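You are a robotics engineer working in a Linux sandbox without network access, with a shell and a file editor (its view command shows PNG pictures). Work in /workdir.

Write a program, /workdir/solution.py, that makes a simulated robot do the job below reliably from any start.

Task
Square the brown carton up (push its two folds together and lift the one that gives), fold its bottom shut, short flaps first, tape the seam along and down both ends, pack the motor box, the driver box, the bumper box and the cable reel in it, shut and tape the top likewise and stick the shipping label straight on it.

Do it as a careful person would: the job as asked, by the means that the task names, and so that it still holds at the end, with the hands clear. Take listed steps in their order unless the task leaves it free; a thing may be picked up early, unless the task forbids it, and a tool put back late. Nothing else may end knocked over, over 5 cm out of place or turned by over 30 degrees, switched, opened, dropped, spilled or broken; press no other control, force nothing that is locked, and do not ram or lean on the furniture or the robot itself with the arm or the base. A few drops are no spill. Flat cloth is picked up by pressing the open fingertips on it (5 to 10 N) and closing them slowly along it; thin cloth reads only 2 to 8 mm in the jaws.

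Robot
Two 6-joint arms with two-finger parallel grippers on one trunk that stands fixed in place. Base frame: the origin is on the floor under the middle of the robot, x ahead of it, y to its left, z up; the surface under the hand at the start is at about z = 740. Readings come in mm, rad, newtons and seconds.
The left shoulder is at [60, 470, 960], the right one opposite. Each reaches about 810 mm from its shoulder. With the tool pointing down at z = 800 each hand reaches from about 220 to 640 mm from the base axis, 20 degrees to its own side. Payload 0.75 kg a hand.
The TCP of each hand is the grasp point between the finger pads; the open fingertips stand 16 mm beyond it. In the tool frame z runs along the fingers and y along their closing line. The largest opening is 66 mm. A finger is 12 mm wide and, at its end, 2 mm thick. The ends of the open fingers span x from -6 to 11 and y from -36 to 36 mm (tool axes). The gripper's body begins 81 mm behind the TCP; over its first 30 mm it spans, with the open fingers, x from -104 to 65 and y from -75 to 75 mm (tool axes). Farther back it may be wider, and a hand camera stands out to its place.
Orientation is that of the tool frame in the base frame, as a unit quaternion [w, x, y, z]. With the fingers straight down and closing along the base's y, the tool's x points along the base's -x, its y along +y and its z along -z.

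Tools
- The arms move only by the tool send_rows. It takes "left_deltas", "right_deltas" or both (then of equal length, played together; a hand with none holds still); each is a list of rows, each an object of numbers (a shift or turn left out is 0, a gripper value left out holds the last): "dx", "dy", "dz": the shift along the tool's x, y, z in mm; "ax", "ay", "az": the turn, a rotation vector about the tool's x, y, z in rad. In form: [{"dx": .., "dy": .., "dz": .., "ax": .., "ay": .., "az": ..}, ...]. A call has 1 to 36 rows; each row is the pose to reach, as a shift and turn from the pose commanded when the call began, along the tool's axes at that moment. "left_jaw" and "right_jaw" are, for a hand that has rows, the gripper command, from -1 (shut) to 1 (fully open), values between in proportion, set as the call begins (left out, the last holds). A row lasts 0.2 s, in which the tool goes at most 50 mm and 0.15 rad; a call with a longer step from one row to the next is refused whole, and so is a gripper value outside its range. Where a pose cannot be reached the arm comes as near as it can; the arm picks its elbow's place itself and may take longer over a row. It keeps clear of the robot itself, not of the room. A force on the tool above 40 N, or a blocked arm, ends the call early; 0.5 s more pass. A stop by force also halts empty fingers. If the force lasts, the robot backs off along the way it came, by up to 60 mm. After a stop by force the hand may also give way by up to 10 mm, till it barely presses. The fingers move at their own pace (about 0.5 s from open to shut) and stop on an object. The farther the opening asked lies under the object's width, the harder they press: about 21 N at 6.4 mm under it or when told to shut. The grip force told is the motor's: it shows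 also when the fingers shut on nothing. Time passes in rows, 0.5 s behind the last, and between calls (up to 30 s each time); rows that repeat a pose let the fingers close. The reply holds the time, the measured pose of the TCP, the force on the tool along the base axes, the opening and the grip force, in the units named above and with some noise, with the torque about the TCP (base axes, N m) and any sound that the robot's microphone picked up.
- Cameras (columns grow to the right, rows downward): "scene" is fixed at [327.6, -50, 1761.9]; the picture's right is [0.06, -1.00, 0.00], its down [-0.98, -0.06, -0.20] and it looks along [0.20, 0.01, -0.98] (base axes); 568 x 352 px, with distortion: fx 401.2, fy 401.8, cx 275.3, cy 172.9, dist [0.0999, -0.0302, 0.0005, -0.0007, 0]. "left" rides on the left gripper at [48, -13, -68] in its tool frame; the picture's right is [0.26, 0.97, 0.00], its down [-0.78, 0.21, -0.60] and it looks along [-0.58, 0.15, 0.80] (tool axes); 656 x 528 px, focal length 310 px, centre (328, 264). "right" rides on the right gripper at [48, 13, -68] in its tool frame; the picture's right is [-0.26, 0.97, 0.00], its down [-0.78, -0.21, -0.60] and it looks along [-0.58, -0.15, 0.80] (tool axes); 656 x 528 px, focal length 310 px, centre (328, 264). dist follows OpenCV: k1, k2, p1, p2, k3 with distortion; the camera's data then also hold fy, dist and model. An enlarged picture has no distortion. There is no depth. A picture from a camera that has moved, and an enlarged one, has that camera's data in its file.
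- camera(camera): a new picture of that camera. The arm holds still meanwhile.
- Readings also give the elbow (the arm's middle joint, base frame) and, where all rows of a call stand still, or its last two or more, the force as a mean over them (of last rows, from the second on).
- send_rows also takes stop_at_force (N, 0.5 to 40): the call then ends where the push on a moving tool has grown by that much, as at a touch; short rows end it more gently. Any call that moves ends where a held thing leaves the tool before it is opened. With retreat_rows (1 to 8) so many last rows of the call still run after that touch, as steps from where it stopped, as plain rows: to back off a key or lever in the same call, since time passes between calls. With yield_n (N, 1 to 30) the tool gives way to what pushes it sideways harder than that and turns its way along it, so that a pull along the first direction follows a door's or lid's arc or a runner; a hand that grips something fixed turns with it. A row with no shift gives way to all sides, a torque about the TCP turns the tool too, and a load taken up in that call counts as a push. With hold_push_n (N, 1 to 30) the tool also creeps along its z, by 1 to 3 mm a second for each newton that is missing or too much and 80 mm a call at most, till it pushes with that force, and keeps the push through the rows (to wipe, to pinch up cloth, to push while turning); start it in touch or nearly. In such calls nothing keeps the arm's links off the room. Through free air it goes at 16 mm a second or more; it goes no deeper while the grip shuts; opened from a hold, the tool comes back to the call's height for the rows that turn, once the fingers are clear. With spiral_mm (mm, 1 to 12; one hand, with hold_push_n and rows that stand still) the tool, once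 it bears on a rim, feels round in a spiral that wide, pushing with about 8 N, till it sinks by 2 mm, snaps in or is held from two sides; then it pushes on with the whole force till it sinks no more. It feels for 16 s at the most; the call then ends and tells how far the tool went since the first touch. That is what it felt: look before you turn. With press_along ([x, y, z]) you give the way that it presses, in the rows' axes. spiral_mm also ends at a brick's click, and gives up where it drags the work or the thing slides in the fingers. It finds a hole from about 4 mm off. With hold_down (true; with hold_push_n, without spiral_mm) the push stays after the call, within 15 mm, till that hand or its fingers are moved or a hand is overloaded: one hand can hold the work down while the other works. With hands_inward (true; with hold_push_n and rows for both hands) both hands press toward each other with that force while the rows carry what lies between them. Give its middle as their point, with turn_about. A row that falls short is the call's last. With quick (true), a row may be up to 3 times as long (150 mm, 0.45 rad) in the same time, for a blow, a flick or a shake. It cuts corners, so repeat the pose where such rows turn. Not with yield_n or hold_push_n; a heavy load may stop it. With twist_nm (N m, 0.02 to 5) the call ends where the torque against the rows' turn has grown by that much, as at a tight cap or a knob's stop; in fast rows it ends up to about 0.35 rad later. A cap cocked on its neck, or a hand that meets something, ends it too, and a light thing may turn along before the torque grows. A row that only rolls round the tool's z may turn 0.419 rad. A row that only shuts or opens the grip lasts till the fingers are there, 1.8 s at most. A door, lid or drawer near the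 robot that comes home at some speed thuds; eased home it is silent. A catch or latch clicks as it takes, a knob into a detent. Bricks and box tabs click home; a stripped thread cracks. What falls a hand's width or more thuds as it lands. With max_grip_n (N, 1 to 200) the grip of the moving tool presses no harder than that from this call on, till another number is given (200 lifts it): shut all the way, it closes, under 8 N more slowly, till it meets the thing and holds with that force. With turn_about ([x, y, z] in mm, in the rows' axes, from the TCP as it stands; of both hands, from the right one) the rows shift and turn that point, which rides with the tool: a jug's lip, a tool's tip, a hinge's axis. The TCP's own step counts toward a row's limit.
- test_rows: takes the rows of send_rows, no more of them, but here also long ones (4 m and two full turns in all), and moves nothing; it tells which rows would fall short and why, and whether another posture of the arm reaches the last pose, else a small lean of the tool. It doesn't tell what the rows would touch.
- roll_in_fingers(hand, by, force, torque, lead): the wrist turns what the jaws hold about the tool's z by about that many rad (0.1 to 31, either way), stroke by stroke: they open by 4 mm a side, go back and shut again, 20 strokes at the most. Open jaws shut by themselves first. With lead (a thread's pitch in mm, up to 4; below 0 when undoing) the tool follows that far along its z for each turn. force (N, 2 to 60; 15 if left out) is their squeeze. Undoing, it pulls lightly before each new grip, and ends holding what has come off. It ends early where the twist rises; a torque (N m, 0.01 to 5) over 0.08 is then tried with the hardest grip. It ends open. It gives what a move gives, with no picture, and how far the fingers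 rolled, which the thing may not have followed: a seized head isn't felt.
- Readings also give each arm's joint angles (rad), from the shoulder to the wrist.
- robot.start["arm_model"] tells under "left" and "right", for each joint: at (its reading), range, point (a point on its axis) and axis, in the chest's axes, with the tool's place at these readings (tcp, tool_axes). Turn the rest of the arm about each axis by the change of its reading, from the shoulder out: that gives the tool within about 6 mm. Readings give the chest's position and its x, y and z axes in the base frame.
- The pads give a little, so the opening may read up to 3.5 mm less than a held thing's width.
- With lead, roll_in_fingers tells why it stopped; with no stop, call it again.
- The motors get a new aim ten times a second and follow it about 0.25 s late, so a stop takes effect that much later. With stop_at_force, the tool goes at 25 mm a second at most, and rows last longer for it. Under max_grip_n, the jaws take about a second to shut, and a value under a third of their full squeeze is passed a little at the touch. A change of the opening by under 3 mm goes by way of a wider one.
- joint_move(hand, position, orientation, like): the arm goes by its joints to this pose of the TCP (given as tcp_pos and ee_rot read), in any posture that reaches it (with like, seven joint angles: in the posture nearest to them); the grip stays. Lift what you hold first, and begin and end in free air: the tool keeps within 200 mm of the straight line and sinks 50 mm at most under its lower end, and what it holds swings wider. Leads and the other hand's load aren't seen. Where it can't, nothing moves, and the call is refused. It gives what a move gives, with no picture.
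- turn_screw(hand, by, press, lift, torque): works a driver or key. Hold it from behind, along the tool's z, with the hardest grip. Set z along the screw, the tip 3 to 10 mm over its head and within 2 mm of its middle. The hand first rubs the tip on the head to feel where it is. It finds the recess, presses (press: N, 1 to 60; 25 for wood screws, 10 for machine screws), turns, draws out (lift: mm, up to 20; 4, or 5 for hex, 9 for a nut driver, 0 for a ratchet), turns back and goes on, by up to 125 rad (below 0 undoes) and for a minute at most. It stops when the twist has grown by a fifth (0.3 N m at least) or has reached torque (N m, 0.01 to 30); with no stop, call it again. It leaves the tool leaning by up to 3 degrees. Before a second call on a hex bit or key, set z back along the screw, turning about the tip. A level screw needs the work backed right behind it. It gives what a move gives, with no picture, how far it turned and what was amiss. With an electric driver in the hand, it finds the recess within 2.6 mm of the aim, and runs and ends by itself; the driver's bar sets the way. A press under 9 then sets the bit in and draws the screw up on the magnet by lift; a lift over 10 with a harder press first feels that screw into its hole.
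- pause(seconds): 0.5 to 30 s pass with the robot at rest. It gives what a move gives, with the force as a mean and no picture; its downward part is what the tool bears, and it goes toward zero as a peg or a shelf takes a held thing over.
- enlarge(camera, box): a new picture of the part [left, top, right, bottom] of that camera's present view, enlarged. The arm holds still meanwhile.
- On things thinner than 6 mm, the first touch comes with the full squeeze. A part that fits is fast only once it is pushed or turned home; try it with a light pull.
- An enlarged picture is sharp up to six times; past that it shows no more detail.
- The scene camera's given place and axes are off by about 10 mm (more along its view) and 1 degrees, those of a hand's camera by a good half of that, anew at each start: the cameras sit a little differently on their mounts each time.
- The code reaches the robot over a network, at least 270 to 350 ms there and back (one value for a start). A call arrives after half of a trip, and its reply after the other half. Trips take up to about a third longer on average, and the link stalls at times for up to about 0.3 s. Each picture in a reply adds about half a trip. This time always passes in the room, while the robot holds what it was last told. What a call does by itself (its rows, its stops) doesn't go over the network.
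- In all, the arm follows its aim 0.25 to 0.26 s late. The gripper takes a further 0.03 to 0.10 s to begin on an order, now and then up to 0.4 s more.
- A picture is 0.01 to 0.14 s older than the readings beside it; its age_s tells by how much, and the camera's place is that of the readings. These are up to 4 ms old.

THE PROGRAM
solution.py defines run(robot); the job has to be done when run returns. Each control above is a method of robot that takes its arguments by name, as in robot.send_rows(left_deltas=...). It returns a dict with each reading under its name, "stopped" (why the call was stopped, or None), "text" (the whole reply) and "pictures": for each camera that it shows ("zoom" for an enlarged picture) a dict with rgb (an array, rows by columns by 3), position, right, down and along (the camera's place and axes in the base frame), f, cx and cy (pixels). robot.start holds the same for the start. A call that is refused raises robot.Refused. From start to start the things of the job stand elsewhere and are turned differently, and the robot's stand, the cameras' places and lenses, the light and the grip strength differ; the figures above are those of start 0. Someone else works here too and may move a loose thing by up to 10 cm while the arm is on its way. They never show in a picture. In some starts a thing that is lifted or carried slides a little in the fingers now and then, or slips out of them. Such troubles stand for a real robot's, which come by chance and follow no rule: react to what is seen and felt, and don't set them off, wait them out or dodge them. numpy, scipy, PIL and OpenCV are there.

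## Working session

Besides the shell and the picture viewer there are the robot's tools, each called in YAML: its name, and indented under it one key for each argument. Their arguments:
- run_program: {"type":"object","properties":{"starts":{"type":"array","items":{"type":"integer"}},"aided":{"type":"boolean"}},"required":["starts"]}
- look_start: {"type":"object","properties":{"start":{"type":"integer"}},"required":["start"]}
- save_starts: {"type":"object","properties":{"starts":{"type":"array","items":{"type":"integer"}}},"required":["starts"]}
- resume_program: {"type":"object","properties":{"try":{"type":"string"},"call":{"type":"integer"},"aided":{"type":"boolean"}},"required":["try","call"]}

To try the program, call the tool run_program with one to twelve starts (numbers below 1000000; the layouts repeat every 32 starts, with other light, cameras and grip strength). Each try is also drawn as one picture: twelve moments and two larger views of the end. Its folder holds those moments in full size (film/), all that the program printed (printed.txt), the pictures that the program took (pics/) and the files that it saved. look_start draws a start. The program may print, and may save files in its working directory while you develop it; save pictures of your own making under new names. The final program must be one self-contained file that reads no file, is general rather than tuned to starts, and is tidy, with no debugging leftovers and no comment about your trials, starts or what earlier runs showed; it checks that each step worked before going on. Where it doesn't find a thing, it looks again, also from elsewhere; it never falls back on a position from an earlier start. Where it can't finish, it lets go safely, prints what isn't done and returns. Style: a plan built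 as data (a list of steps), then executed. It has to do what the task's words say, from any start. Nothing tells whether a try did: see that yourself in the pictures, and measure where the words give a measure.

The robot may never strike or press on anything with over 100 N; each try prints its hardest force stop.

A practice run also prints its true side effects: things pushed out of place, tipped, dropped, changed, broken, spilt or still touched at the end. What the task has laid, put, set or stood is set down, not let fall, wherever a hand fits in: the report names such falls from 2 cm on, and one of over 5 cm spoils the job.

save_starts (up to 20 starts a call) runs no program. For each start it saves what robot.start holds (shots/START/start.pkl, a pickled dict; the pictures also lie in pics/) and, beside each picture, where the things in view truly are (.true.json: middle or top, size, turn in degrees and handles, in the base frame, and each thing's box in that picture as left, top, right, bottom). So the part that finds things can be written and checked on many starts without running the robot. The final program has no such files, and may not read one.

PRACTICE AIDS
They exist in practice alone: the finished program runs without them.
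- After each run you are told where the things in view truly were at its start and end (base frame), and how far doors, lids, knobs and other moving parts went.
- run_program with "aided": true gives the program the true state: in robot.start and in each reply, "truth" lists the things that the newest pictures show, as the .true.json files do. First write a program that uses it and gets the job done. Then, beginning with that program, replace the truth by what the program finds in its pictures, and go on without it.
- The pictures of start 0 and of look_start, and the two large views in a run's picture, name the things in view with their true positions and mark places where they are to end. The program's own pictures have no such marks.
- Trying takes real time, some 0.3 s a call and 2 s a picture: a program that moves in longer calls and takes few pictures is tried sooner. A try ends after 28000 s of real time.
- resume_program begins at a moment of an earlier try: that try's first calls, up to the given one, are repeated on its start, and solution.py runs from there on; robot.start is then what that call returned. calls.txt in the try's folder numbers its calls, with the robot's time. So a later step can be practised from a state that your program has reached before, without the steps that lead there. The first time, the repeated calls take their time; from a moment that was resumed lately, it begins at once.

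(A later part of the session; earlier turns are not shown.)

```bash
cd /workdir && cat src/i_plan.py src/b_shapes.py
```

```text
# ---------------------------------------------------------------- the plan

BOTTOM, TOP = NEAR, FAR = -1, 1
PLAN = [('find everything', survey),
        ('clear the way', clear_the_way),
        ('draw the flat carton into reach', drag_flat),
        ('square the carton up', square_up),
        ('stand it bottom up', stand_up),
        ('fold one short bottom flap', fold_short_flap, BOTTOM, FAR),
        ('fold the other short bottom flap', fold_short_flap, BOTTOM, NEAR),
        ('fold the long bottom flaps', fold_long_flaps, BOTTOM),
        ('tape the bottom', tape, BOTTOM),
        ('leave the tape gun in its place', tidy_gun),
        ('turn the carton over', shift, 'pack', TOP),
        ('pack the motor box', pack, 'motor box', 40),
        ('pack the bumper box', pack, 'bumper box', -33),
        ('pack the driver box', pack, 'driver box', -31),
        ('pack the cable reel', pack, 'cable reel', 40),
        ('fold one short top flap', fold_short_flap, TOP, FAR),
        ('fold the other short top flap', fold_short_flap, TOP, NEAR),
        ('fold the long top flaps', fold_long_flaps, TOP),
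        ('tape the top', tape, TOP),
        ('leave the tape gun in its place again', tidy_gun),
        ('take the label', take_label),
        ('stick the label on', stick_label),
        ('take the hands away and look the carton over', look_over)]
ATTEMPTS = 5


def withdraw(bench):
    """Take both hands off the work, and put what they hold back where it came from."""
    rig = bench.rig
    for hand, arm in bench.arms.items():
        arm.contact = np.zeros(3)
        if rig.lost(hand):
            arm.thing.place, arm.thing.fallen = arm.goal @ inv(arm.grip), True
            arm.hold(None)
        if arm.thing is None:
            rig.jaws(**{hand: rig.width(hand) + 25}, max_grip_n=200)
    rig.move(**{hand: raised(backed(arm.goal, 20), 25) for hand, arm in bench.arms.items()}, speed=60)
    for hand, arm in bench.arms.items():
        if arm.thing is bench.gun:
            put_gun_back(bench)
        elif arm.thing in bench.goods.values():
            set_down(bench, hand, bench.homes[arm.thing.name])
        bench.park(hand)


def attempt(bench, name, step, *arguments):
    try:
        step(bench, *arguments)
        return True
    except (Trouble, bench.rig.robot.Refused) as trouble:
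        print(f'Could not {name}: {trouble}')
        return False


def run(robot):
    bench = Bench(Rig(robot))
    for number, step in enumerate(PLAN):
        for _ in range(ATTEMPTS):
            if attempt(bench, *step):
                break
            attempt(bench, 'withdraw', withdraw) or attempt(bench, 'withdraw', withdraw)
        else:
            print('Not done: ' + '; '.join(name for name, *_ in PLAN[number:]))
            return
    print('Done.')

# ---------------------------------------------------------------- the shapes of things

Solid = namedtuple('Solid', 'place half sides')  # a prism: a block with 4 sides, a drum with more
TABLE = 740.0


def block(x, y, z, place=np.eye(4)):
    low, high = np.array([x, y, z], float).T
    return Solid(place @ pose((low + high) / 2), np.abs(high - low) / 2, 4)


def drum(x, y, radius, z):
    return block((x - radius, x + radius), (y - radius, y + radius), z)._replace(sides=32)


def moved(place, solids):
    return [solid._replace(place=place @ solid.place) for solid in solids]


@lru_cache
def unit_prism(sides):
    """Corners, face normals and edges (two corners and two faces each, the upright ones last)."""
    k = np.arange(sides)
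    after, angles = (k + 1) % sides, 360 * k / sides
    ring = np.column_stack([cos(angles - 180 / sides), sin(angles - 180 / sides), 0 * k]) / cos(180 / sides)
    normals = np.vstack([np.column_stack([cos(angles), sin(angles), 0 * k]), -Z, Z])
    edges = np.hstack([[k, after, k, 0 * k + sides], [k + sides, after + sides, k, 0 * k + sides + 1],
                       [after, after + sides, k, after]])
    return np.vstack([ring - Z, ring + Z]), normals, edges


def corners(solid):
    return apply(solid.place, unit_prism(solid.sides)[0] * solid.half)


def cloud(solids, spacing=25):
    """Points that fill these solids."""
    points = []
    for solid in solids:
        lattice = np.stack(np.meshgrid(*(np.linspace(-1, 1, 2 + int(2 * half / spacing)) for half in solid.half)), -1)
        lattice = lattice.reshape(-1, 3)
        if solid.sides > 4:
            lattice[:, :2] /= np.maximum(1, norm(lattice[:, :2], axis=1, keepdims=True))
        points.append(apply(solid.place, lattice * solid.half))
    return np.vstack(points)


def within(solid, points):
    return (points - solid.place[:3, 3]) @ solid.place[:3, :3]


def clearance(points, solids):
    """The least distance from these points to these solids; below 0 where one is inside."""
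    least = np.inf
    for solid in solids:
        local = within(solid, points)
        out = np.abs(local) - solid.half
        if solid.sides > 4:
            out = np.column_stack([np.hypot(local[:, 0], local[:, 1]) - solid.half[0], out[:, 2]])
        least = min(least, np.min(norm(np.maximum(out, 0), axis=1) + np.minimum(out.max(1), 0)))
    return least


def carton_shape(walls, *flaps):
    """x runs to the short wall that lies uppermost in the flat carton, y to the long one that does, z to the top.

    walls is 0 when flat and 90 when square; the flaps (bottom, then top; each at +x, +y, -x, -y) are shut at 90.
    """
    across, outward = vec(-cos(walls), sin(walls), 0), vec(sin(walls), cos(walls), 0)
    solids = []
    for side, (middle, out) in enumerate([(110 * X, outward), (75 * across, Y), (-110 * X, -outward), (-75 * across, -Y)]):
        wall = pose(middle + 2 * out, np.column_stack([out, vec(-out[1], out[0], 0), Z]))
        length, height = (110, 48) if side % 2 else (75, 44)
        solids.append(block((-2, 2), (-length, length), (-height, height), wall))
        for end, angle in zip((-1, 1), flaps[side::4]):
            hinge = wall @ pose(end * height * Z, ry(-end * np.radians(angle)))
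            solids.append(block((-2, 2), (3 - length, length - 3), (0, end * 76), hinge))
    return solids


def lying(walls):
    """The carton's place when it lies on a long wall: from the table under that wall's middle, with its top along x."""
    return pose((0, -75 * cos(walls), 4 + 75 * sin(walls)), np.column_stack([Y, Z, X]))


ROLLER = vec(104, -60.5, 2)


def gun_shape():
    """From the middle of the roll, x runs toward the nose and z along the roll's axis."""
    return [drum(0, 0, 53.7, (-22, 26)), drum(0, 0, 36.7, (0, 26.4)), block((-188.5, -59.5), (-36.5, -16), (-13, 14)),
            drum(*ROLLER[:2], 12, (-24, 28))]


def box_shape(length, width, height):
    return [block((-length / 2, length / 2), (-width / 2, width / 2), (-height / 2, height / 2))]


def reel_shape(length, width, height):
    top = height / 2
    return [drum(0, 0, width / 2, (top - 1.5, top)), drum(0, 0, width / 2, (-top, 1.5 - top)),
            drum(0, 0, length / 2 - 5, (1.5 - top, top - 1.5))]


def label_shape():
    """x runs along the label, away from the end that stands over the feeder's edge."""
    return box_shape(114, 76, 0.2)


def feeder_shape():
    """With the label on it, and in the label's frame."""
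    return label_shape() + [block((-24, 84), (-59, 59), (-75.5, -1.5))]


def leaflet_shape(length):
    """From the middle of its foot, it leans back along x."""
    return [block((0, length), (-205, 205), (-2, 0), pose(6 * Z, rot(Y, -60)))]


def resting(height, roll=0, pitch=0, form=()):
    """One way that a thing can lie: its place, from the table under it, and its form."""
    return pose(height * Z, rot(Y, -pitch) @ rot(X, roll)), vec(*form)


def box_rests(length, width, height):
    return [resting(height / 2, form=(length, width, height)), resting(width / 2, form=(length, height, width))]


GUN_RESTS = [resting(29), resting(59.3, 90, 7), resting(53.7, -90, 21), resting(27, 180)]
REEL_RESTS = [resting(17, form=(54, 54, 34)), resting(27, 90, form=(54, 54, 34))]


class Thing:
    """Something on the table: its colours, its shape, the ways it can lie (the usual one first) and how it was last seen."""

    def __init__(self, name, colours, shape, rests, yaws=range(-90, 90, 10)):
        self.name, self.colours, self.shape, self.rests, self.yaws = name, colours.split(), shape, rests, yaws
        self.place, self.form = pose((500, 0, TABLE)) @ rests[0][0], rests[0][1]
        self.fallen = False

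    @property
    def middle(self):
        return self.place[:3, 3]

    @property
    def under(self):
        return flat_pose(*self.middle[:2], TABLE, heading(self.place[:, 0]))

    def solids(self):
        return moved(self.place, self.shape(*self.form))

    def states(self):
        """The places and forms that it may have, but for shifts and turns on the table."""
        return [(self.under @ place, form) for place, form in self.rests] if self.fallen else [(self.place, self.form)]
```

```bash
cd /workdir && sed -n 275,360p src/h_steps.py; cat src/f_bench.py
```

```text
def find_square(bench, *rolls):
    """Find the squared carton. It may stand top up (0) or bottom up (180), or lie on a long wall (90, -90)."""
    carton = bench.carton
    bench.find(carton, [(carton.under @ pose({0: 50, 90: 79, 180: 124}[abs(roll)] * Z, rot(X, roll)), vec(walls, *carton.form[1:]))
                        for roll in rolls for walls in (88, 92)])


def stands(bench, end, work):
    return near(top_frame(bench.carton.place), top_frame(standing(bench.spots[work], end)), 20, 7)


def stand_up(bench):
    """Take the open carton by a flap and stand it, bottom up, where it is to be shut."""
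    rig, carton = bench.rig, bench.carton
    find_square(bench, *((180, 90) if carton.place[2, 2] < -0.5 else (90, 180)))
    if stands(bench, -1, 'shut'):
        return
    way = list(tipping(carton.place, bench.spots['shut'] @ flat_pose(-4, -2, 0, -3)))  # folding will nudge it back
    bench.approach(left=bench.arms['left'].rest, right=backed(pinching(way[0]), 50), right_jaw=0)
    rig.move(right=pinching(way[0]), speed=70)
    rig.jaws(right=0, rest=3)
    expect(1.2 < rig.width('right') < 6, 'the fingers have missed the flap')
    rig.move(right=list(map(pinching, way)), speed=100, rest=1)
    rig.jaws(right=30)
    rig.move(right=backed(pinching(way[-1]), 50))
    carton.place = way[-1]
    find_square(bench, 180, 90)
    expect(stands(bench, -1, 'shut'), 'the carton does not stand on its spot')


def carry(bench, way, force):
    """Hold the carton between two fingertips, and lead their axle through these places, each with a roll of the right hand."""
    rig, (last, roll) = bench.rig, way[0]
    bench.approach(**pivoting(raised(last, 20), 22, roll), left_jaw=-1, right_jaw=-1)
    rig.move(**both([pivoting(last, 12, roll), pivoting(last, 1, roll)]), speed=40)
    for goal, roll in way:
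        for t in np.linspace(0, 1, 2 + int(gap(last, goal)[1] / 10))[1:]:
            axle = between(last, goal, t)
            squeeze = dict(left=force * axle[:3, 0], right=-force * axle[:3, 0])
            rig.move(**pivoting(axle, 0, roll), speed=50, turn=20, rest=3 * (goal is last), push=squeeze)
        last = goal
    rig.move(**pivoting(last, 1, roll), speed=2, rest=1)
    rig.move(**pivoting(raised(last, 10), 25, roll), speed=50)


def ease_of_carrying(bench, way):
    poses = both([pivoting(axle, out, roll) for axle, roll in way for out in (0, 20)])
    return min(bench.ease(hand, poses[hand], 0, bench.solids(bench.carton)) for hand in HANDS)


def slide(bench, spot, end):
    """The fingertips take the end walls in the middle, or as far beside it as reach asks."""
    under = pose((*bench.carton.middle[:2], TABLE), top_frame(bench.carton.place)[:3, :3])
    ways = [[(place @ pose((0, y, z)), 55) for place in (under, spot)]
            for y in (0, -15, 15, -30, 30, -45, 45, -60, 60) for z in ((80,) if end > 0 else (94, 120))]
    carry(bench, max(ways, key=lambda way: min(2, ease_of_carrying(bench, way))), 6 + 2 * end)


def way_over(bench, spot):
    """Lifted near its top, the carton swings round by its own weight; then it is rolled down over its edge."""
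    place, level = bench.carton.place, top_frame(bench.carton.place)[:3, :3]
    side = np.sign(place[:3, 1] @ (Z - level[:, 1]))
    off, onward = -24 * place[2, 2], side * np.sign(place[:3, 0] @ level[:, 0])
    first, edge = pose(apply(place, (0, off * side, 37)), level), -79 * onward * Y
    arc = [spot @ pose(edge + rot(X, onward * angle) @ (0, onward * (79 + off), 86)) for angle in (45, 36, 27, 18, 9, 0)]
    return [(first, 72), (pose((*first[:2, 3], TABLE + 150), level) @ pose(-20 * Y), 55),
            *((axle, 15) for axle in (raised(arc[0], 16), *arc))]


def shift(bench, work, end):
    """Stand the carton on the spot for some work, with its top (1) or its bottom (-1) up."""
    def arrived(spot, end, *rolls):
        carton.place = standing(spot, end)
        bench.park()
        find_square(bench, 90 - 90 * end, *rolls)

    carton, spot = bench.carton, bench.spots[work]
    find_square(bench, *([90 - 90 * end] if carton.place[2, 2] * end > 0.5 else [180, 90, -90, 0]))
    if carton.place[2, 2] * end < -0.5 and ease_of_carrying(bench, way_over(bench, spot)[:1]) < -6:
        slide(bench, bench.spots['shut'], -end)
        arrived(bench.spots['shut'], -end)
    if carton.place[2, 2] * end < 0.5:
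        carry(bench, way_over(bench, spot), 6)
        arrived(spot, end, -90, 90, 180)

# ---------------------------------------------------------------- the bench

PLATFORM = block((-200, 185), (-800, 800), (0, 843))  # the robot's own, with the distance that its arms keep from it
TABLE_TOP = block((0, 1200), (-1200, 1200), (0, TABLE))


def brighter_half(tones):
    return np.median(tones[tones[:, 2] > np.percentile(tones[:, 2], 40)], 0)


class Bench:
    """The table and the things on it as last seen, and the robot that looks and moves among them."""

    def __init__(self, rig):
        self.rig, self.arms = rig, rig.arms
        self.carton = Thing('brown carton', 'brown orange', carton_shape, [(lying(2), vec(2, *[0] * 8))], range(-90, 90, 5))
        self.leaflet = Thing('leaflet', 'white brown orange', leaflet_shape, [resting(0, form=[120])], range(-24, 25, 3))
        self.feeder = Thing('label feeder', 'white dark', feeder_shape, [resting(75.5)], range(-60, 61, 6))
        self.gun = Thing('tape gun', 'red orange', gun_shape, GUN_RESTS, range(-180, 180, 6))
        self.label = Thing('shipping label', 'white dark', label_shape, [resting(0)])
        self.goods = {good.name: good for good in (Thing('bumper box', 'blue', box_shape, box_rests(66, 46, 32)),
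                                                   Thing('driver box', 'pink', box_shape, box_rests(72, 48, 22)),
                                                   Thing('motor box', 'white', box_shape, box_rests(52, 48, 38)),
                                                   Thing('cable reel', 'white green', reel_shape, REEL_RESTS))}
        self.things = []  # those that stand on the table
        self.last_view = None  # the picture that a thing was last sought in
        self.table = None  # its lowest and its highest x and y
        self.spots = {}  # where the carton is to be for each kind of work
        self.homes = {}  # where each thing was taken from
        self.passes = Counter()  # how often the tape gun has gone over either end of the carton

    def solids(self, *left_out):
        left_out += tuple(arm.thing for arm in self.arms.values())
        return [solid for thing in self.things if thing not in left_out for solid in thing.solids()]

    def footing(self, points):
        """How far these points are inside the table's edges."""
        return min(np.min(points[..., :2] - self.table[0]), np.min(self.table[1] - points[..., :2]))

    def ease(self, hand, targets, width, solids):
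        """The least room, in mm, that an arm has at these poses."""
        arm = self.arms[hand]
        margin = min(map(arm.margin, targets))
        return margin if margin < 0 else min(margin, clearance(arm.swept(targets, width), [*solids, PLATFORM]))

    def route(self, hand, target, solids):
        """A way to the target that rises as far as it must to clear the solids."""
        def upright(a, b):  # a straight line does, unless it would whirl the wrist round
            return arm.sweep(a, b) if a[4] * b[4] < 0 or abs(a[3] - b[3]) > 0.6 else []

        arm, ways = self.arms[hand], []
        first, last = arm.q_goal, arm.solve(target)
        for level in range(900, 1300, 35):
            up, over = (np.clip(arm.solve(arm.aloft(end, level), q), Q_MIN + 0.03, Q_MAX - 0.03)
                        for end, q in ((arm.goal, first), (target, last)))
            poses = arm.sweep(up, over)
            room = clearance(arm.swept(poses, OPEN), solids)
            ways.append((min(room, 25) + level / 200 * (1 if room < 0 else -1), up, poses, over))
            if room > 25:
                break
        _, up, poses, over = max(ways, key=lambda way: way[0])
        return upright(first, up) + poses + upright(over, last) + [target]

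    def go(self, **options):
        """Take left= and right= through free air to their poses."""
        hands = [hand for hand in HANDS if hand in options]
        expect(all(self.arms[hand].margin(options[hand]) > -40 for hand in hands), 'the work is out of reach')
        solids = [PLATFORM, TABLE_TOP, *self.solids()]
        solids += [solid for hand, arm in self.arms.items() if hand not in hands for solid in arm.solids(arm.q_goal)]
        options.update({hand: self.route(hand, options[hand], solids) for hand in hands})
        self.rig.anchor(hand for hand in hands if self.arms[hand].adrift)
        self.rig.move(speed=200, turn=35, **options)
        self.rig.anchor(hand for hand in hands
                        if self.arms[hand].adrift or np.abs(self.rig.q(hand) - self.arms[hand].q_goal).max() > 0.06)

    def park(self, *hands):
        self.go(**{hand: self.arms[hand].rest for hand in hands or HANDS})

    def find_table(self, view):
        """Its sides are taken near the robot, where the floor is behind them. Returns bare points in its middle."""
        self.rig.table_tones['scene'] = brighter_half(view.tones_at(grid((330, -560), (720, 300), 8, TABLE).reshape(-1, 3)))
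        points = grid((150, -950), (1000, 950), 5, TABLE)
        bare = np.uint8(sample(self.rig.develop(view).coloured('table'), view.pixels(points), 0) > 0.5)
        bare = points[cv2.erode(bare, np.ones((11, 11), np.uint8)) > 0]
        front = bare[:, 0].min()
        right, left = zip(*(bare[bare[:, 0] <= front + depth, 1][[0, -1]] for depth in (60, 200)))
        self.table = vec(front - 25, min(right) - 25), vec(front + 650, min(left) + 25)
        return bare[(bare[:, 0] < 600) & (np.abs(bare[:, 1] + 130) < 380)]

    def close_up(self, thing, rim=70):
        return self.rig.close_up(np.vstack([corners(solid) for solid in thing.solids()]), rim)

    def recognise(self, thing, view, radius, yaws, states):
        """Give the thing the likeliest of these states (place, form; the expected one first), fitted to the picture.

        Tells how sure that is.
        """
        self.last_view, others, fits = view, self.solids(thing), []
        bend = 3 * (np.ptp([form for _, form in states], axis=0) > 0)
        for (rank, (place, form)), sought in itertools.product(enumerate(states), (False, True)):
            thing.place, thing.form = place, form
            higher = [solid for solid in others if corners(solid)[:, 2].max() > thing.middle[2]]
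            if sought:
                spot(view, thing, radius, yaws, higher, self.table)
            support = refine(thing, [view], form_spread=bend, rounds=COARSE if sought else NEAR_BY, others=others)
            doubt = (0.04 * (rank > 0) + 0.06 * (not near(thing.place, place, 20, 10))
                     + 0.35 * (spot(view, thing, 0, [0], higher, self.table) < 0.2))
            fits.append((support - doubt, thing.place, thing.form))
        support, thing.place, thing.form = max(fits, key=lambda fit: fit[0])
        return support

    def overlook(self, point, yaw):
        """A picture of a point from above, taken by the nearer hand; it is widest along this yaw."""
        hand = HANDS[int(point[1] < 0)]
        arm = self.arms[hand]
        way = (point - arm.shoulder)[:2]
        eye = point - 380 * lean(heading(way), np.interp(norm(way), (300, 760), (0, 46)))
        spin = heading(way) + wrap(yaw + 90 - heading(way), 180)
        self.go(**{hand: arm.looking(eye, point, spin, 0.48), hand + '_jaw': 1}, rest=1)
        view = self.rig.view(hand)
        self.park(hand)
        return view

    def glances(self, thing):
        """Pictures to seek a thing in, and how far: from the scene camera, then with the arms away, then from the hands."""
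        last = thing.middle
        yield self.close_up(thing), 130
        self.park()
        spot(self.rig.view('scene'), thing, 800, thing.yaws, self.solids(thing), self.table)
        yield self.close_up(thing), 800
        for place in (thing.place, *(flat_pose(460, y, TABLE, 0) for y in (280, 40, -200, -400, -600))):
            point = np.clip(place[:3, 3], (300, -640, TABLE), (660, 440, TABLE + 60))
            yield self.overlook(point, heading(place[:, 0])), 300 + norm(point - last)

    def find(self, thing, states=None):
        """Bring a thing's place up to date. What is unexpected in the scene camera is looked at from a hand as well."""
        states = states or thing.states()
        thing.place, thing.form = place, form = states[0]
        best = 0.35, place, form
        for view, radius in self.glances(thing):
            support = self.recognise(thing, view, radius, range(-180, 180, 6) if thing.fallen else thing.yaws, states)
            if view.camera in HANDS and gap(view.place, thing.place)[0] > 600:
                support = 0
            elif thing.fallen:
                support += 0.2 * (view.camera in HANDS)
            elif support > 0.5 and near(thing.place, place, 30, 12) and np.allclose(thing.form, form, atol=15):
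                return
            best = max(best, (support, thing.place, thing.form), key=lambda fit: fit[0])
            thing.place, thing.form = best[1:]
            if best[0] > (0.65 if view.camera in HANDS else 0.9):
                break
        if best[0] < 0.5:
            thing.place, thing.form = place, form
            raise Trouble(f'the {thing.name} is nowhere to be seen')
        thing.fallen = False

    def confirm(self, thing, hand):
        """Make sure with the hand's own camera that a thing is where it should be, and see where exactly."""
        view, known = self.rig.view(hand), thing.place
        if self.recognise(thing, view, 12, [0], [(known, thing.form)]) < 0.4:
            if self.recognise(thing, view, 150, thing.yaws, [(known, thing.form)]) < 0.6:
                thing.place = known
            raise Trouble(f'the {thing.name} is not where it should be')

    def glimpse(self):
        """The carton's place in a picture taken with the hands at work; as it was known if they hide too much of it."""
        carton, known = self.carton, self.carton.place
        support = self.recognise(carton, self.close_up(carton), 100, [0], [(known, carton.form)])
        seen, carton.place = carton.place, known
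        return seen if support > 0.45 else known

    def approach(self, **options):
        """Go to the carton, and make sure that it has not been moved meanwhile."""
        self.go(**options)
        expect(near(self.glimpse(), self.carton.place, 7, 3.5), 'the carton has been moved')

    def check_hold(self, hand):
        """Make sure that the hand still has its thing, and see how that sits in the fingers."""
        arm, view, tool = self.arms[hand], self.rig.view(hand), self.rig.where(hand)
        expect(not self.rig.lost(hand), f'the {arm.thing.name} has slipped out of the fingers')

        def fit(slide, rounds):
            def change(numbers):
                arm.thing.place = tool @ small_pose(numbers) @ inv(pose(slide) @ arm.grip)

            change(np.zeros(6))
            support, = adjust([(view, arm.thing)], change, (5, 1, 5, 0.02, 0.2, 0.02), rounds)
            return support, inv(arm.thing.place) @ tool

        fits = [fit((x, 0, z), ((12, False), *FINE)) for x in (0, -8, 8, -16) for z in (0, -5, 5)]
        fits += [fit(0 * X, ((25, False), (12, False), *FINE)), fit(0 * X, ((60, True), (30, True), *COARSE))]
        support, grip = max(fits, key=lambda fit: fit[0])
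        if support > 0.5:
            arm.grip = grip
        return support
```

```bash
cd /workdir && cat dev/dbg.py dev/exp.py tools/mk.sh tools/sum.sh tools/smoke.py tools/dry.py dev/stubs.py
```

```text
# ================= development helpers
import os, pickle, time, sys, traceback
np.set_printoptions(precision=1, suppress=True, linewidth=200)
START = int(re.search(r'start(\d+)', os.getcwd()).group(1)) if 'start' in os.getcwd() else 0
class G: n = 0; truth = {}; fresh = {}; shots = []; marks = {}; bench = None; resume = {}; loud = (); stop = 99; step = ''; tries = 3; k = 0; dry = False; fails = 0
def ints(v): return str(np.round(v).astype(int).tolist()).replace(' ', '')
def fl(v): return str(np.round(np.asarray(v, float), 1).tolist()).replace(' ', '')
def log(*a): open('log.txt', 'a').write(' '.join(map(str, a)) + '\n')
def say(*a): print(*a); log(*a)
def slim(r): return {a: b for a, b in r.items() if a not in ('pictures', 'truth', 'text', 'arm_model')}
def see(r):
    if r.get('truth'): G.fresh = {t['name']: t for t in r['truth']}; G.truth.update(G.fresh)
def wrapm(cls, name):
    old = getattr(cls, name)
    def deco(f): setattr(cls, name, lambda *a, **k: f(old, *a, **k))
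    return deco
def caller():
    for f in traceback.extract_stack()[::-1]:
        if f.name not in ('caller', '_', '<lambda>', 'move', 'go', 'jaws', 'park', 'call', 'view', 'close_up', 'glances', 'find', 'recognise', 'approach'): return f'{f.name}:{f.lineno}'
@wrapm(Rig, 'call')
def _(old, s, tool, **k):
    r = old(s, tool, **k); G.n += 1; see(r)
    for c, p in (r.get('pictures') or {}).items():
        G.shots.append(dict(n=G.n, camera=k.get('camera', c), picture={a: b for a, b in p.items() if a != 'rgb'}, reading=slim(s.reading), truth=r.get('truth'), state=state(), by=caller()))
        log(f'   PIC {len(G.shots)} n={G.n}', k.get('camera'), caller())
    if re.search('short|reach|clear', r.get('text', '')): say('   TEXT', G.n, caller(), ' '.join(l for l in r['text'].splitlines() if re.search('short|reach|clear', l))[:200])
    if r.get('stopped'): say('   STOPPED', G.n, caller(), r['stopped'][:160])
    if r.get('heard'): log('   HEARD', G.n, r['heard'])
    return r
@wrapm(Rig, 'move')
def _(old, s, **k):
    try: return old(s, **k)
    finally:
        o = f"  [{G.n} t={s.reading['time']:.0f}] {caller()}"
        for h in HANDS:
            if h in k: m = s.where(h); o += f" |{h[0]} {ints(m[:3,3])} e{fl(m[:3,3]-s.arms[h].goal[:3,3])} F{ints(s.reading[h+'_ft_force'])} w{s.width(h):.0f}"
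        log(o)
SIDES = ('left', 'back', 'right', 'front')
def true_carton(T):
    n = 'brown carton '
    th = [T[n + k + ' wall']['now'] if k != 'back' else 180 - T[n + k + ' wall']['now'] for k in SIDES[:3] if n + k + ' wall' in T]
    if not th: return None, None
    th = th[0]; u = vec(-cos(th), sin(th), 0); m = vec(sin(th), cos(th), 0)
    mid = dict(left=110 * X + 2 * m, right=-110 * X - 2 * m, back=75 * u + 2 * Y, front=-75 * u - 2 * Y)
    A, B, form = [], [], vec(th, *[np.nan] * 8)
    for i, k in enumerate(SIDES):
        for e, s in (('bottom', -1), ('top', 1)):
            t = T.get(f'{n}{k} {e} flap')
            if t: A.append(mid[k] + s * Z * (44 if k in ('left', 'right') else 48)); B.append(t['pivot']); form[3 + 2 * s + i] = t['now']
        t = T.get(f'{n}{k} wall' if k != 'front' else n[:-1])
        if t: A.append(mid[k]); B.append(t['centre'])
    A, B = np.array(A), np.array(B); R = Rotation.align_vectors(B - B.mean(0), A - A.mean(0))[0].as_matrix()
    return pose(B.mean(0) - R @ A.mean(0), R), form
def versus(thing, T=None):
    T = G.fresh if T is None else T
    o = f'{thing.name} {ints(thing.middle)}'
    if thing.shape is carton_shape:
        K, form = true_carton(T); o += f' h{heading(thing.place[:, 0]):.0f} {ints(thing.form)}'
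        if K is not None: o += f' ERR {fl(thing.middle - K[:3, 3])} {gap(K, thing.place)[1]:.1f}deg z{fl(K[:3, 2])} true {ints(np.nan_to_num(form, nan=-99))}'
        return o
    t = T.get('red tape gun' if thing.shape is gun_shape else 'shipping label' if thing.shape is feeder_shape else thing.name)
    if not t: return o
    c = apply(thing.place, (-36.5, -9.5, 0)) if thing.shape is gun_shape else thing.middle
    return o + f" ERR {fl(c - t['centre'])} yaw {wrap(heading(thing.place[:, 0]) - (t.get('yaw') or 0), 90):.0f} tilt {t.get('tilt')}"
@wrapm(Bench, 'recognise')
def _(old, s, thing, view, *a, **k):
    r = old(s, thing, view, *a, **k); log(f'   SEEN {view.camera} {r:.2f}', versus(thing)); return r
@wrapm(Bench, 'check_hold')
def _(old, s, hand):
    a = s.arms[hand]; g = a.grip; r = old(s, hand); log('   HOLD', fl(a.grip[:3, 3] - g[:3, 3]), f'{gap(a.grip, g)[1]:.1f}deg', versus(a.thing)); return r
def every(b): return {t.name: t for t in (b.carton, b.leaflet, b.feeder, b.gun, b.label, *b.goods.values())}
def state():
    b = G.bench
    if b is None: return None
    return pickle.dumps(dict(n=G.n, truth=G.truth, things={n: (t.place, t.form) for n, t in every(b).items()}, fallen=[n for n, t in every(b).items() if t.fallen], on=[t.name for t in b.things],
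        bench={k: v for k, v in b.__dict__.items() if k not in ('rig', 'arms', 'carton', 'leaflet', 'feeder', 'gun', 'label', 'goods', 'things', 'last_view')},
        errors=b.rig.errors, tones=b.rig.table_tones, reading=slim(b.rig.reading), scene=G.scene,
        arms={h: dict({k: a.__dict__[k] for k in ('goal', 'q_goal', 'sent', 'rub', 'push', 'contact', 'adrift', 'grip', 'weight')}, thing=a.thing and a.thing.name) for h, a in b.arms.items()}))
def restore(b, d):
    T = every(b); G.n, G.truth = d['n'], d['truth']
    for n, (p, f) in d['things'].items(): T[n].place, T[n].form = p, f
    for n in d.get('fallen', ()): T[n].fallen = True
    b.things = [T[n] for n in d['on']]; b.__dict__.update(d['bench']); b.rig.reading = d['reading']; b.rig.set_errors(d['errors']); b.rig.table_tones = d['tones']
    for h, a in d['arms'].items(): b.arms[h].__dict__.update(a, thing=T.get(a['thing']))
class Stop(Exception): pass
def peek(b, tag='', thing=None):
    thing = thing or b.carton; b.close_up(thing); say('   PEEK', tag, versus(thing), [n for n in G.fresh if 'tape' in n and 'gun' not in n] or '')
_run, FULL = run, list(PLAN)
def run(robot):
    first, d = 0, None
    if START in G.resume:
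        G.marks = pickle.load(open(f'/workdir/runs/{G.resume[START]}_start{START}/marks.pkl', 'rb'))
        first = min(G.marks, key=lambda k: abs(pickle.loads(G.marks[k])['reading']['time'] - robot.start['time'])); d = pickle.loads(G.marks[first]); G.first = first
        G.marks = {k: v for k, v in G.marks.items() if k <= first}
        robot.start.setdefault('pictures', {})['scene'] = dict(d['scene'], rgb=np.zeros((352, 568, 3), np.uint8))
        for k, v in d['reading'].items(): robot.start.setdefault(k, v)
    G.scene = {k: v for k, v in robot.start['pictures']['scene'].items() if k != 'rgb'}; see(robot.start)
    def staged(k, name, step):
        def f(bench, *a):
            if G.bench is None:
                G.bench = bench
                if d: restore(bench, d)
            G.marks.setdefault(k, state()); G.step, G.k = name, k
            if k >= G.stop or G.fails >= G.tries: raise Stop()
            say(f"== {k} {name} call {G.n} t={bench.rig.reading['time']:.0f}")
            try: step(bench, *a)
            except Exception as e: G.fails += 1; log('FAILED', e); raise
        return f
    PLAN[:] = [(name, staged(k, name, step), *a) for k, (name, step, *a) in enumerate(FULL)][first:]
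    try: _run(robot)
    except Stop: say('stopped at', G.k, 'call', G.n)
    except Exception: say('\n'.join(l[:170] for l in traceback.format_exc().splitlines() if l.strip()[:1] not in '^~')[-900:])
    if not G.dry: pickle.dump(G.shots, open('shots.pkl', 'wb')); pickle.dump(G.marks, open('marks.pkl', 'wb'))
    print(' ' * 3000)
def true_roller(b):
    b.rig.close_up(np.array([b.carton.middle, b.rig.where('right')[:3, 3]]), 250); T = dict(G.fresh)
    if 'red tape gun' not in T: b.rig.view('right'); T.update(G.fresh)
    K = true_carton(T)[0]; g = T['red tape gun']
    if K is not None: G.top = top_frame(K)
    c, h = (apply(inv(G.top), p)[1] for p in (g['centre'], g['handles'][0]))
    return f"true y {c + 1.5 * (c - h):.1f} (c {c:.1f}) read {fl(apply(inv(G.top) @ b.rig.where('right') @ inv(b.arms['right'].grip), ROLLER))} top {fl(G.top[:2, 3])}"
G.resume={85:'074'}; G.tries=3; G.stop=10
def exp(b):
    g=b.gun
    if not b.passes[-1]:
        b.homes[g.name]=g.place; b.passes[-1]=2; g.fallen=True; b.carton.form[1:5]=90
        for h in HANDS: b.arms[h].adrift=True
        b.park(); b.find(g); say(versus(g), fl(g.place[:3,2]))
        g.place=pose(apply(g.place,(-112,-26,0)),g.place[:3,:3]@rot(X,180))@pose((112,26,0)); roll_over(b,g)
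        say('B at call',G.n)
FULL[8]=('exp',exp)
#!/bin/bash
# solution.py = src + dev helpers + stdin
cd /workdir; cat src/[a-y]_*.py dev/dbg.py > solution.py; tee dev/exp.py >> solution.py; python3 -c "import solution" && python3 -m pyflakes solution.py 2>/dev/null | grep -v "redefinition\|imported but" | head
#!/bin/bash
# sum.sh RUN : failures of each start of a run
cd /workdir; for R in runs/$1_start*; do echo "--- $R"; awk '/^==/{s=$2; t=$NF; next} /FAILED|STOPPED|TEXT|Traceback|Error|thud/{print "  [" s " " t "] " $0} END{print "  last " s " " t}' $R/log.txt | cut -c1-${W:-170}; done
# smoke.py RUN_start : run solution.py's survey (+clear the way until it needs new pictures) on recorded pictures
import os,sys,glob,pickle,numpy as np
from PIL import Image
run=sys.argv[1] if sys.argv[1:] else '068_start41'
S=pickle.load(open(f'/workdir/runs/{run}/shots.pkl','rb'))
F=sorted((f for f in glob.glob(f'/workdir/runs/{run}/pics/*.png') if '/000_' not in f),key=lambda f:int(os.path.basename(f).split('_')[0]))[-len(S):]
n1=pickle.loads(pickle.load(open(f'/workdir/runs/{run}/marks.pkl','rb'))[1])['n']
for s,f in zip(S,F): s['file']=f
S=[s for s in S if s['n']<=n1]
os.makedirs('/tmp/smoke',exist_ok=True); os.chdir('/tmp/smoke'); os.system('rm -f log.txt')
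g={'__name__':'sol'}; exec(compile(open('/workdir/solution.py').read(),'solution.py','exec'),g)
rigs=[]; old=g['Rig'].__init__
def init(r,robot): rigs.append(r); old(r,robot)
g['Rig'].__init__=init
def pic(s): return dict(s['picture'],rgb=np.array(Image.open(s['file']).convert('RGB')))
class Robot:
    class Refused(Exception): pass
    start=dict(S[0]['reading'],pictures=dict(scene=pic(S[0])))
    hands={h:iter([s for s in S if s['camera']==h]) for h in ('left','right')}
    def camera(r,camera):
        s=S[0] if camera=='scene' else next(r.hands[camera]); return dict(s['reading'],pictures={camera:pic(s)},truth=s['truth'])
    def enlarge(r,camera,box):
        v=rigs[0].scene; d=v.told[:3,:3]@np.append((np.add(box[:2],box[2:])/2-v.centre)/v.focal,1)
        s=max((s for s in S if s['camera']=='scene'),key=lambda s:np.dot(s['picture']['along'],d)); return dict(s['reading'],pictures=dict(zoom=pic(s)),truth=s['truth'])
    def send_rows(r,**k):
        return dict(rigs[0].reading,stopped=None,text='',**{h+'_joint angles':np.insert(a.q_goal,2,0) for h,a in rigs[0].arms.items()})
    joint_move=send_rows
if 'G' in g: g['G'].stop=1
else: del g['PLAN'][1:]
g['run'](Robot())
# kinematic dry run of the plan: dry.py [layouts]
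import sys
exec(open('/workdir/dev/lay.py').read().replace("if __name__=='__main__'","if 0"))
import traceback
def caller():
    for f in traceback.extract_stack()[::-1]:
        if f.filename.endswith(('h_steps.py','i_plan.py')): return f'{f.name}:{f.lineno}'
    return '-'
class Mock:
    class Refused(Exception): pass
    def __getattr__(s,n):
        def f(**k):
            W['t']+=0.35+k.get('seconds',0.5)+0.2*len(k.get('left_deltas') or k.get('right_deltas') or []); W['n']+=1
            r=dict(B.rig.reading,stopped=None,text='',heard=['rip'])
            for h,a in B.arms.items():
                r[h+'_joint angles']=np.insert(a.q_goal,2,0)
                if h+'_jaw' in k: r[h+'_width']=(k[h+'_jaw']+1)*33 or (48 if 'pick' in caller() else 22 if 'take_gun' in caller() else 3 if 'stand_up' in caller() else 0)
            return r
        return f
def note(kind,v,lim):
    k=(kind,caller())
    if v<lim: N[k]=min(N.get(k,1e9),v)
FINE_BODY={h:cloud(Arm(h,(0,0,0)).body,12) for h in HANDS}
_cmd=Arm.command
def command(a,q,push):
    if B:
        note(f'jump {a.name[0]}{np.round(q[3:],1)}',-np.abs(q-a.q_goal).max(),-1); note(f'limit {a.name[0]}{np.minimum(q-Q_MIN,Q_MAX-q).argmin()}',np.minimum(q-Q_MIN,Q_MAX-q).min(),.02)
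        P=a.swept([a.true_pose(q)],B.rig.width(a.name)); o=B.arms['left' if a.name=='right' else 'right']
        note('plat '+a.name[0],clearance(np.vstack([P,cloud(a.solids(q)[-2:-1],60)]),[PLATFORM]),-8)
        for t in B.things:
            if t is not a.thing and t is not o.thing and norm(t.middle-P.mean(0))<520:
                own=t is B.carton or (t is B.gun and 'gun' in caller()) or (t is B.feeder and 'take_label' in caller()) or (t.name in B.goods and caller()[:3] in('pic','put','dra'))
                Q=apply(a.true_pose(q),FINE_BODY[a.name]) if own else P; S=t.solids(); c=clearance(Q,S)
                if c<3 and not(t is B.carton and caller()[:5] in("fold_","stand","carry","squar","drag_") and not any(f.name=='go' for f in traceback.extract_stack())):
                    j=np.argmin([clearance(Q,[x]) for x in S]); Q=Q[(np.abs(within(S[j],Q))-S[j].half).max(1)<3]; i=np.argmin([clearance(x[None],[S[j]]) for x in Q]); p=apply(inv(a.true_pose(q)),Q[i])
                    part=[n for n,x in zip(('rail','wrist','cam','back'),a.body) if clearance(p[None],[x])<.1] or ['fing']
                    note(f'{a.name[0]}.{part[0]}-{t.name.split()[-1]}{j}',c,2)
        R.setdefault(a.name,[]).append((P,a.solids(q)))
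    return _cmd(a,q,push)
Arm.command=command
_call=Rig.call
def call(r,tool,**k):
    if R:
        n=max(map(len,R.values()))
        for h,a in B.arms.items(): R.setdefault(h,[(a.swept([a.goal],r.width(h)),a.solids(a.q_goal))]*n)
        for (p,s),(p2,s2) in zip(R['left'],R['right']):
            if norm(p.mean(0)-p2.mean(0))<600: note('arms',min(clearance(p,s2),clearance(p2,s)),18)
        R.clear()
    return _call(r,tool,**k)
Rig.call=call
def find(b,t,states=None,**k):
    W['t']+=1
    if states: t.place,t.form=states[0]
Bench.find=find
Bench.approach=lambda b,**k:b.go(**k)
for n in 'confirm check_hold'.split(): setattr(Bench,n,lambda *a,**k:None)
exec(open('/workdir/dev/stubs.py').read())
def expect(c,m):
    if not c and m not in OKAY: note('EXPECT '+m,0,1)
def survey_(b):
    b.park(); b.spots={w:best_spot(b,*WORK[w]) for w in WORK}
PLAN[0]=('survey',survey_)
for s in [int(x) for x in sys.argv[1:]] or range(32):
    B=None; b=bench_of(s); b.rig.robot=Mock(); B=b; N={}; R={}; W=dict(t=0,n=0); picks=0
    for name,step,*a in PLAN:
        try: step(b,*a)
        except Trouble as e: N[('TROUBLE '+str(e),name+' '+' '.join(f'{f.name}:{f.lineno}' for f in traceback.extract_tb(e.__traceback__) if 'h_steps' in f.filename))]=0
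    print(s,f"t={W['t']:.0f} n={W['n']}",[[int(v) for v in (*p[:2,3],heading(p[:,0]))] for p in list(b.spots.values())[1:]],'; '.join(f'{k[0]}@{k[1]} {v:.2g}' for k,v in N.items()),flush=True)
OKAY=('the tape has gaps',)
PLAN.pop(); Bench.glimpse=lambda b:b.carton.place
Bench.check_hold=lambda *a:1
class FakeView:
    tones=np.zeros((9,9,3)); camera='left'
    def pixels(s,p): return p[...,:2]*0
    def coloured(s,*a): return np.ones((9,9))
Rig.view=lambda *a,**k:FakeView()
def refine(*a,**k): return 1
Bench.close_up=lambda *a:FakeView()
```

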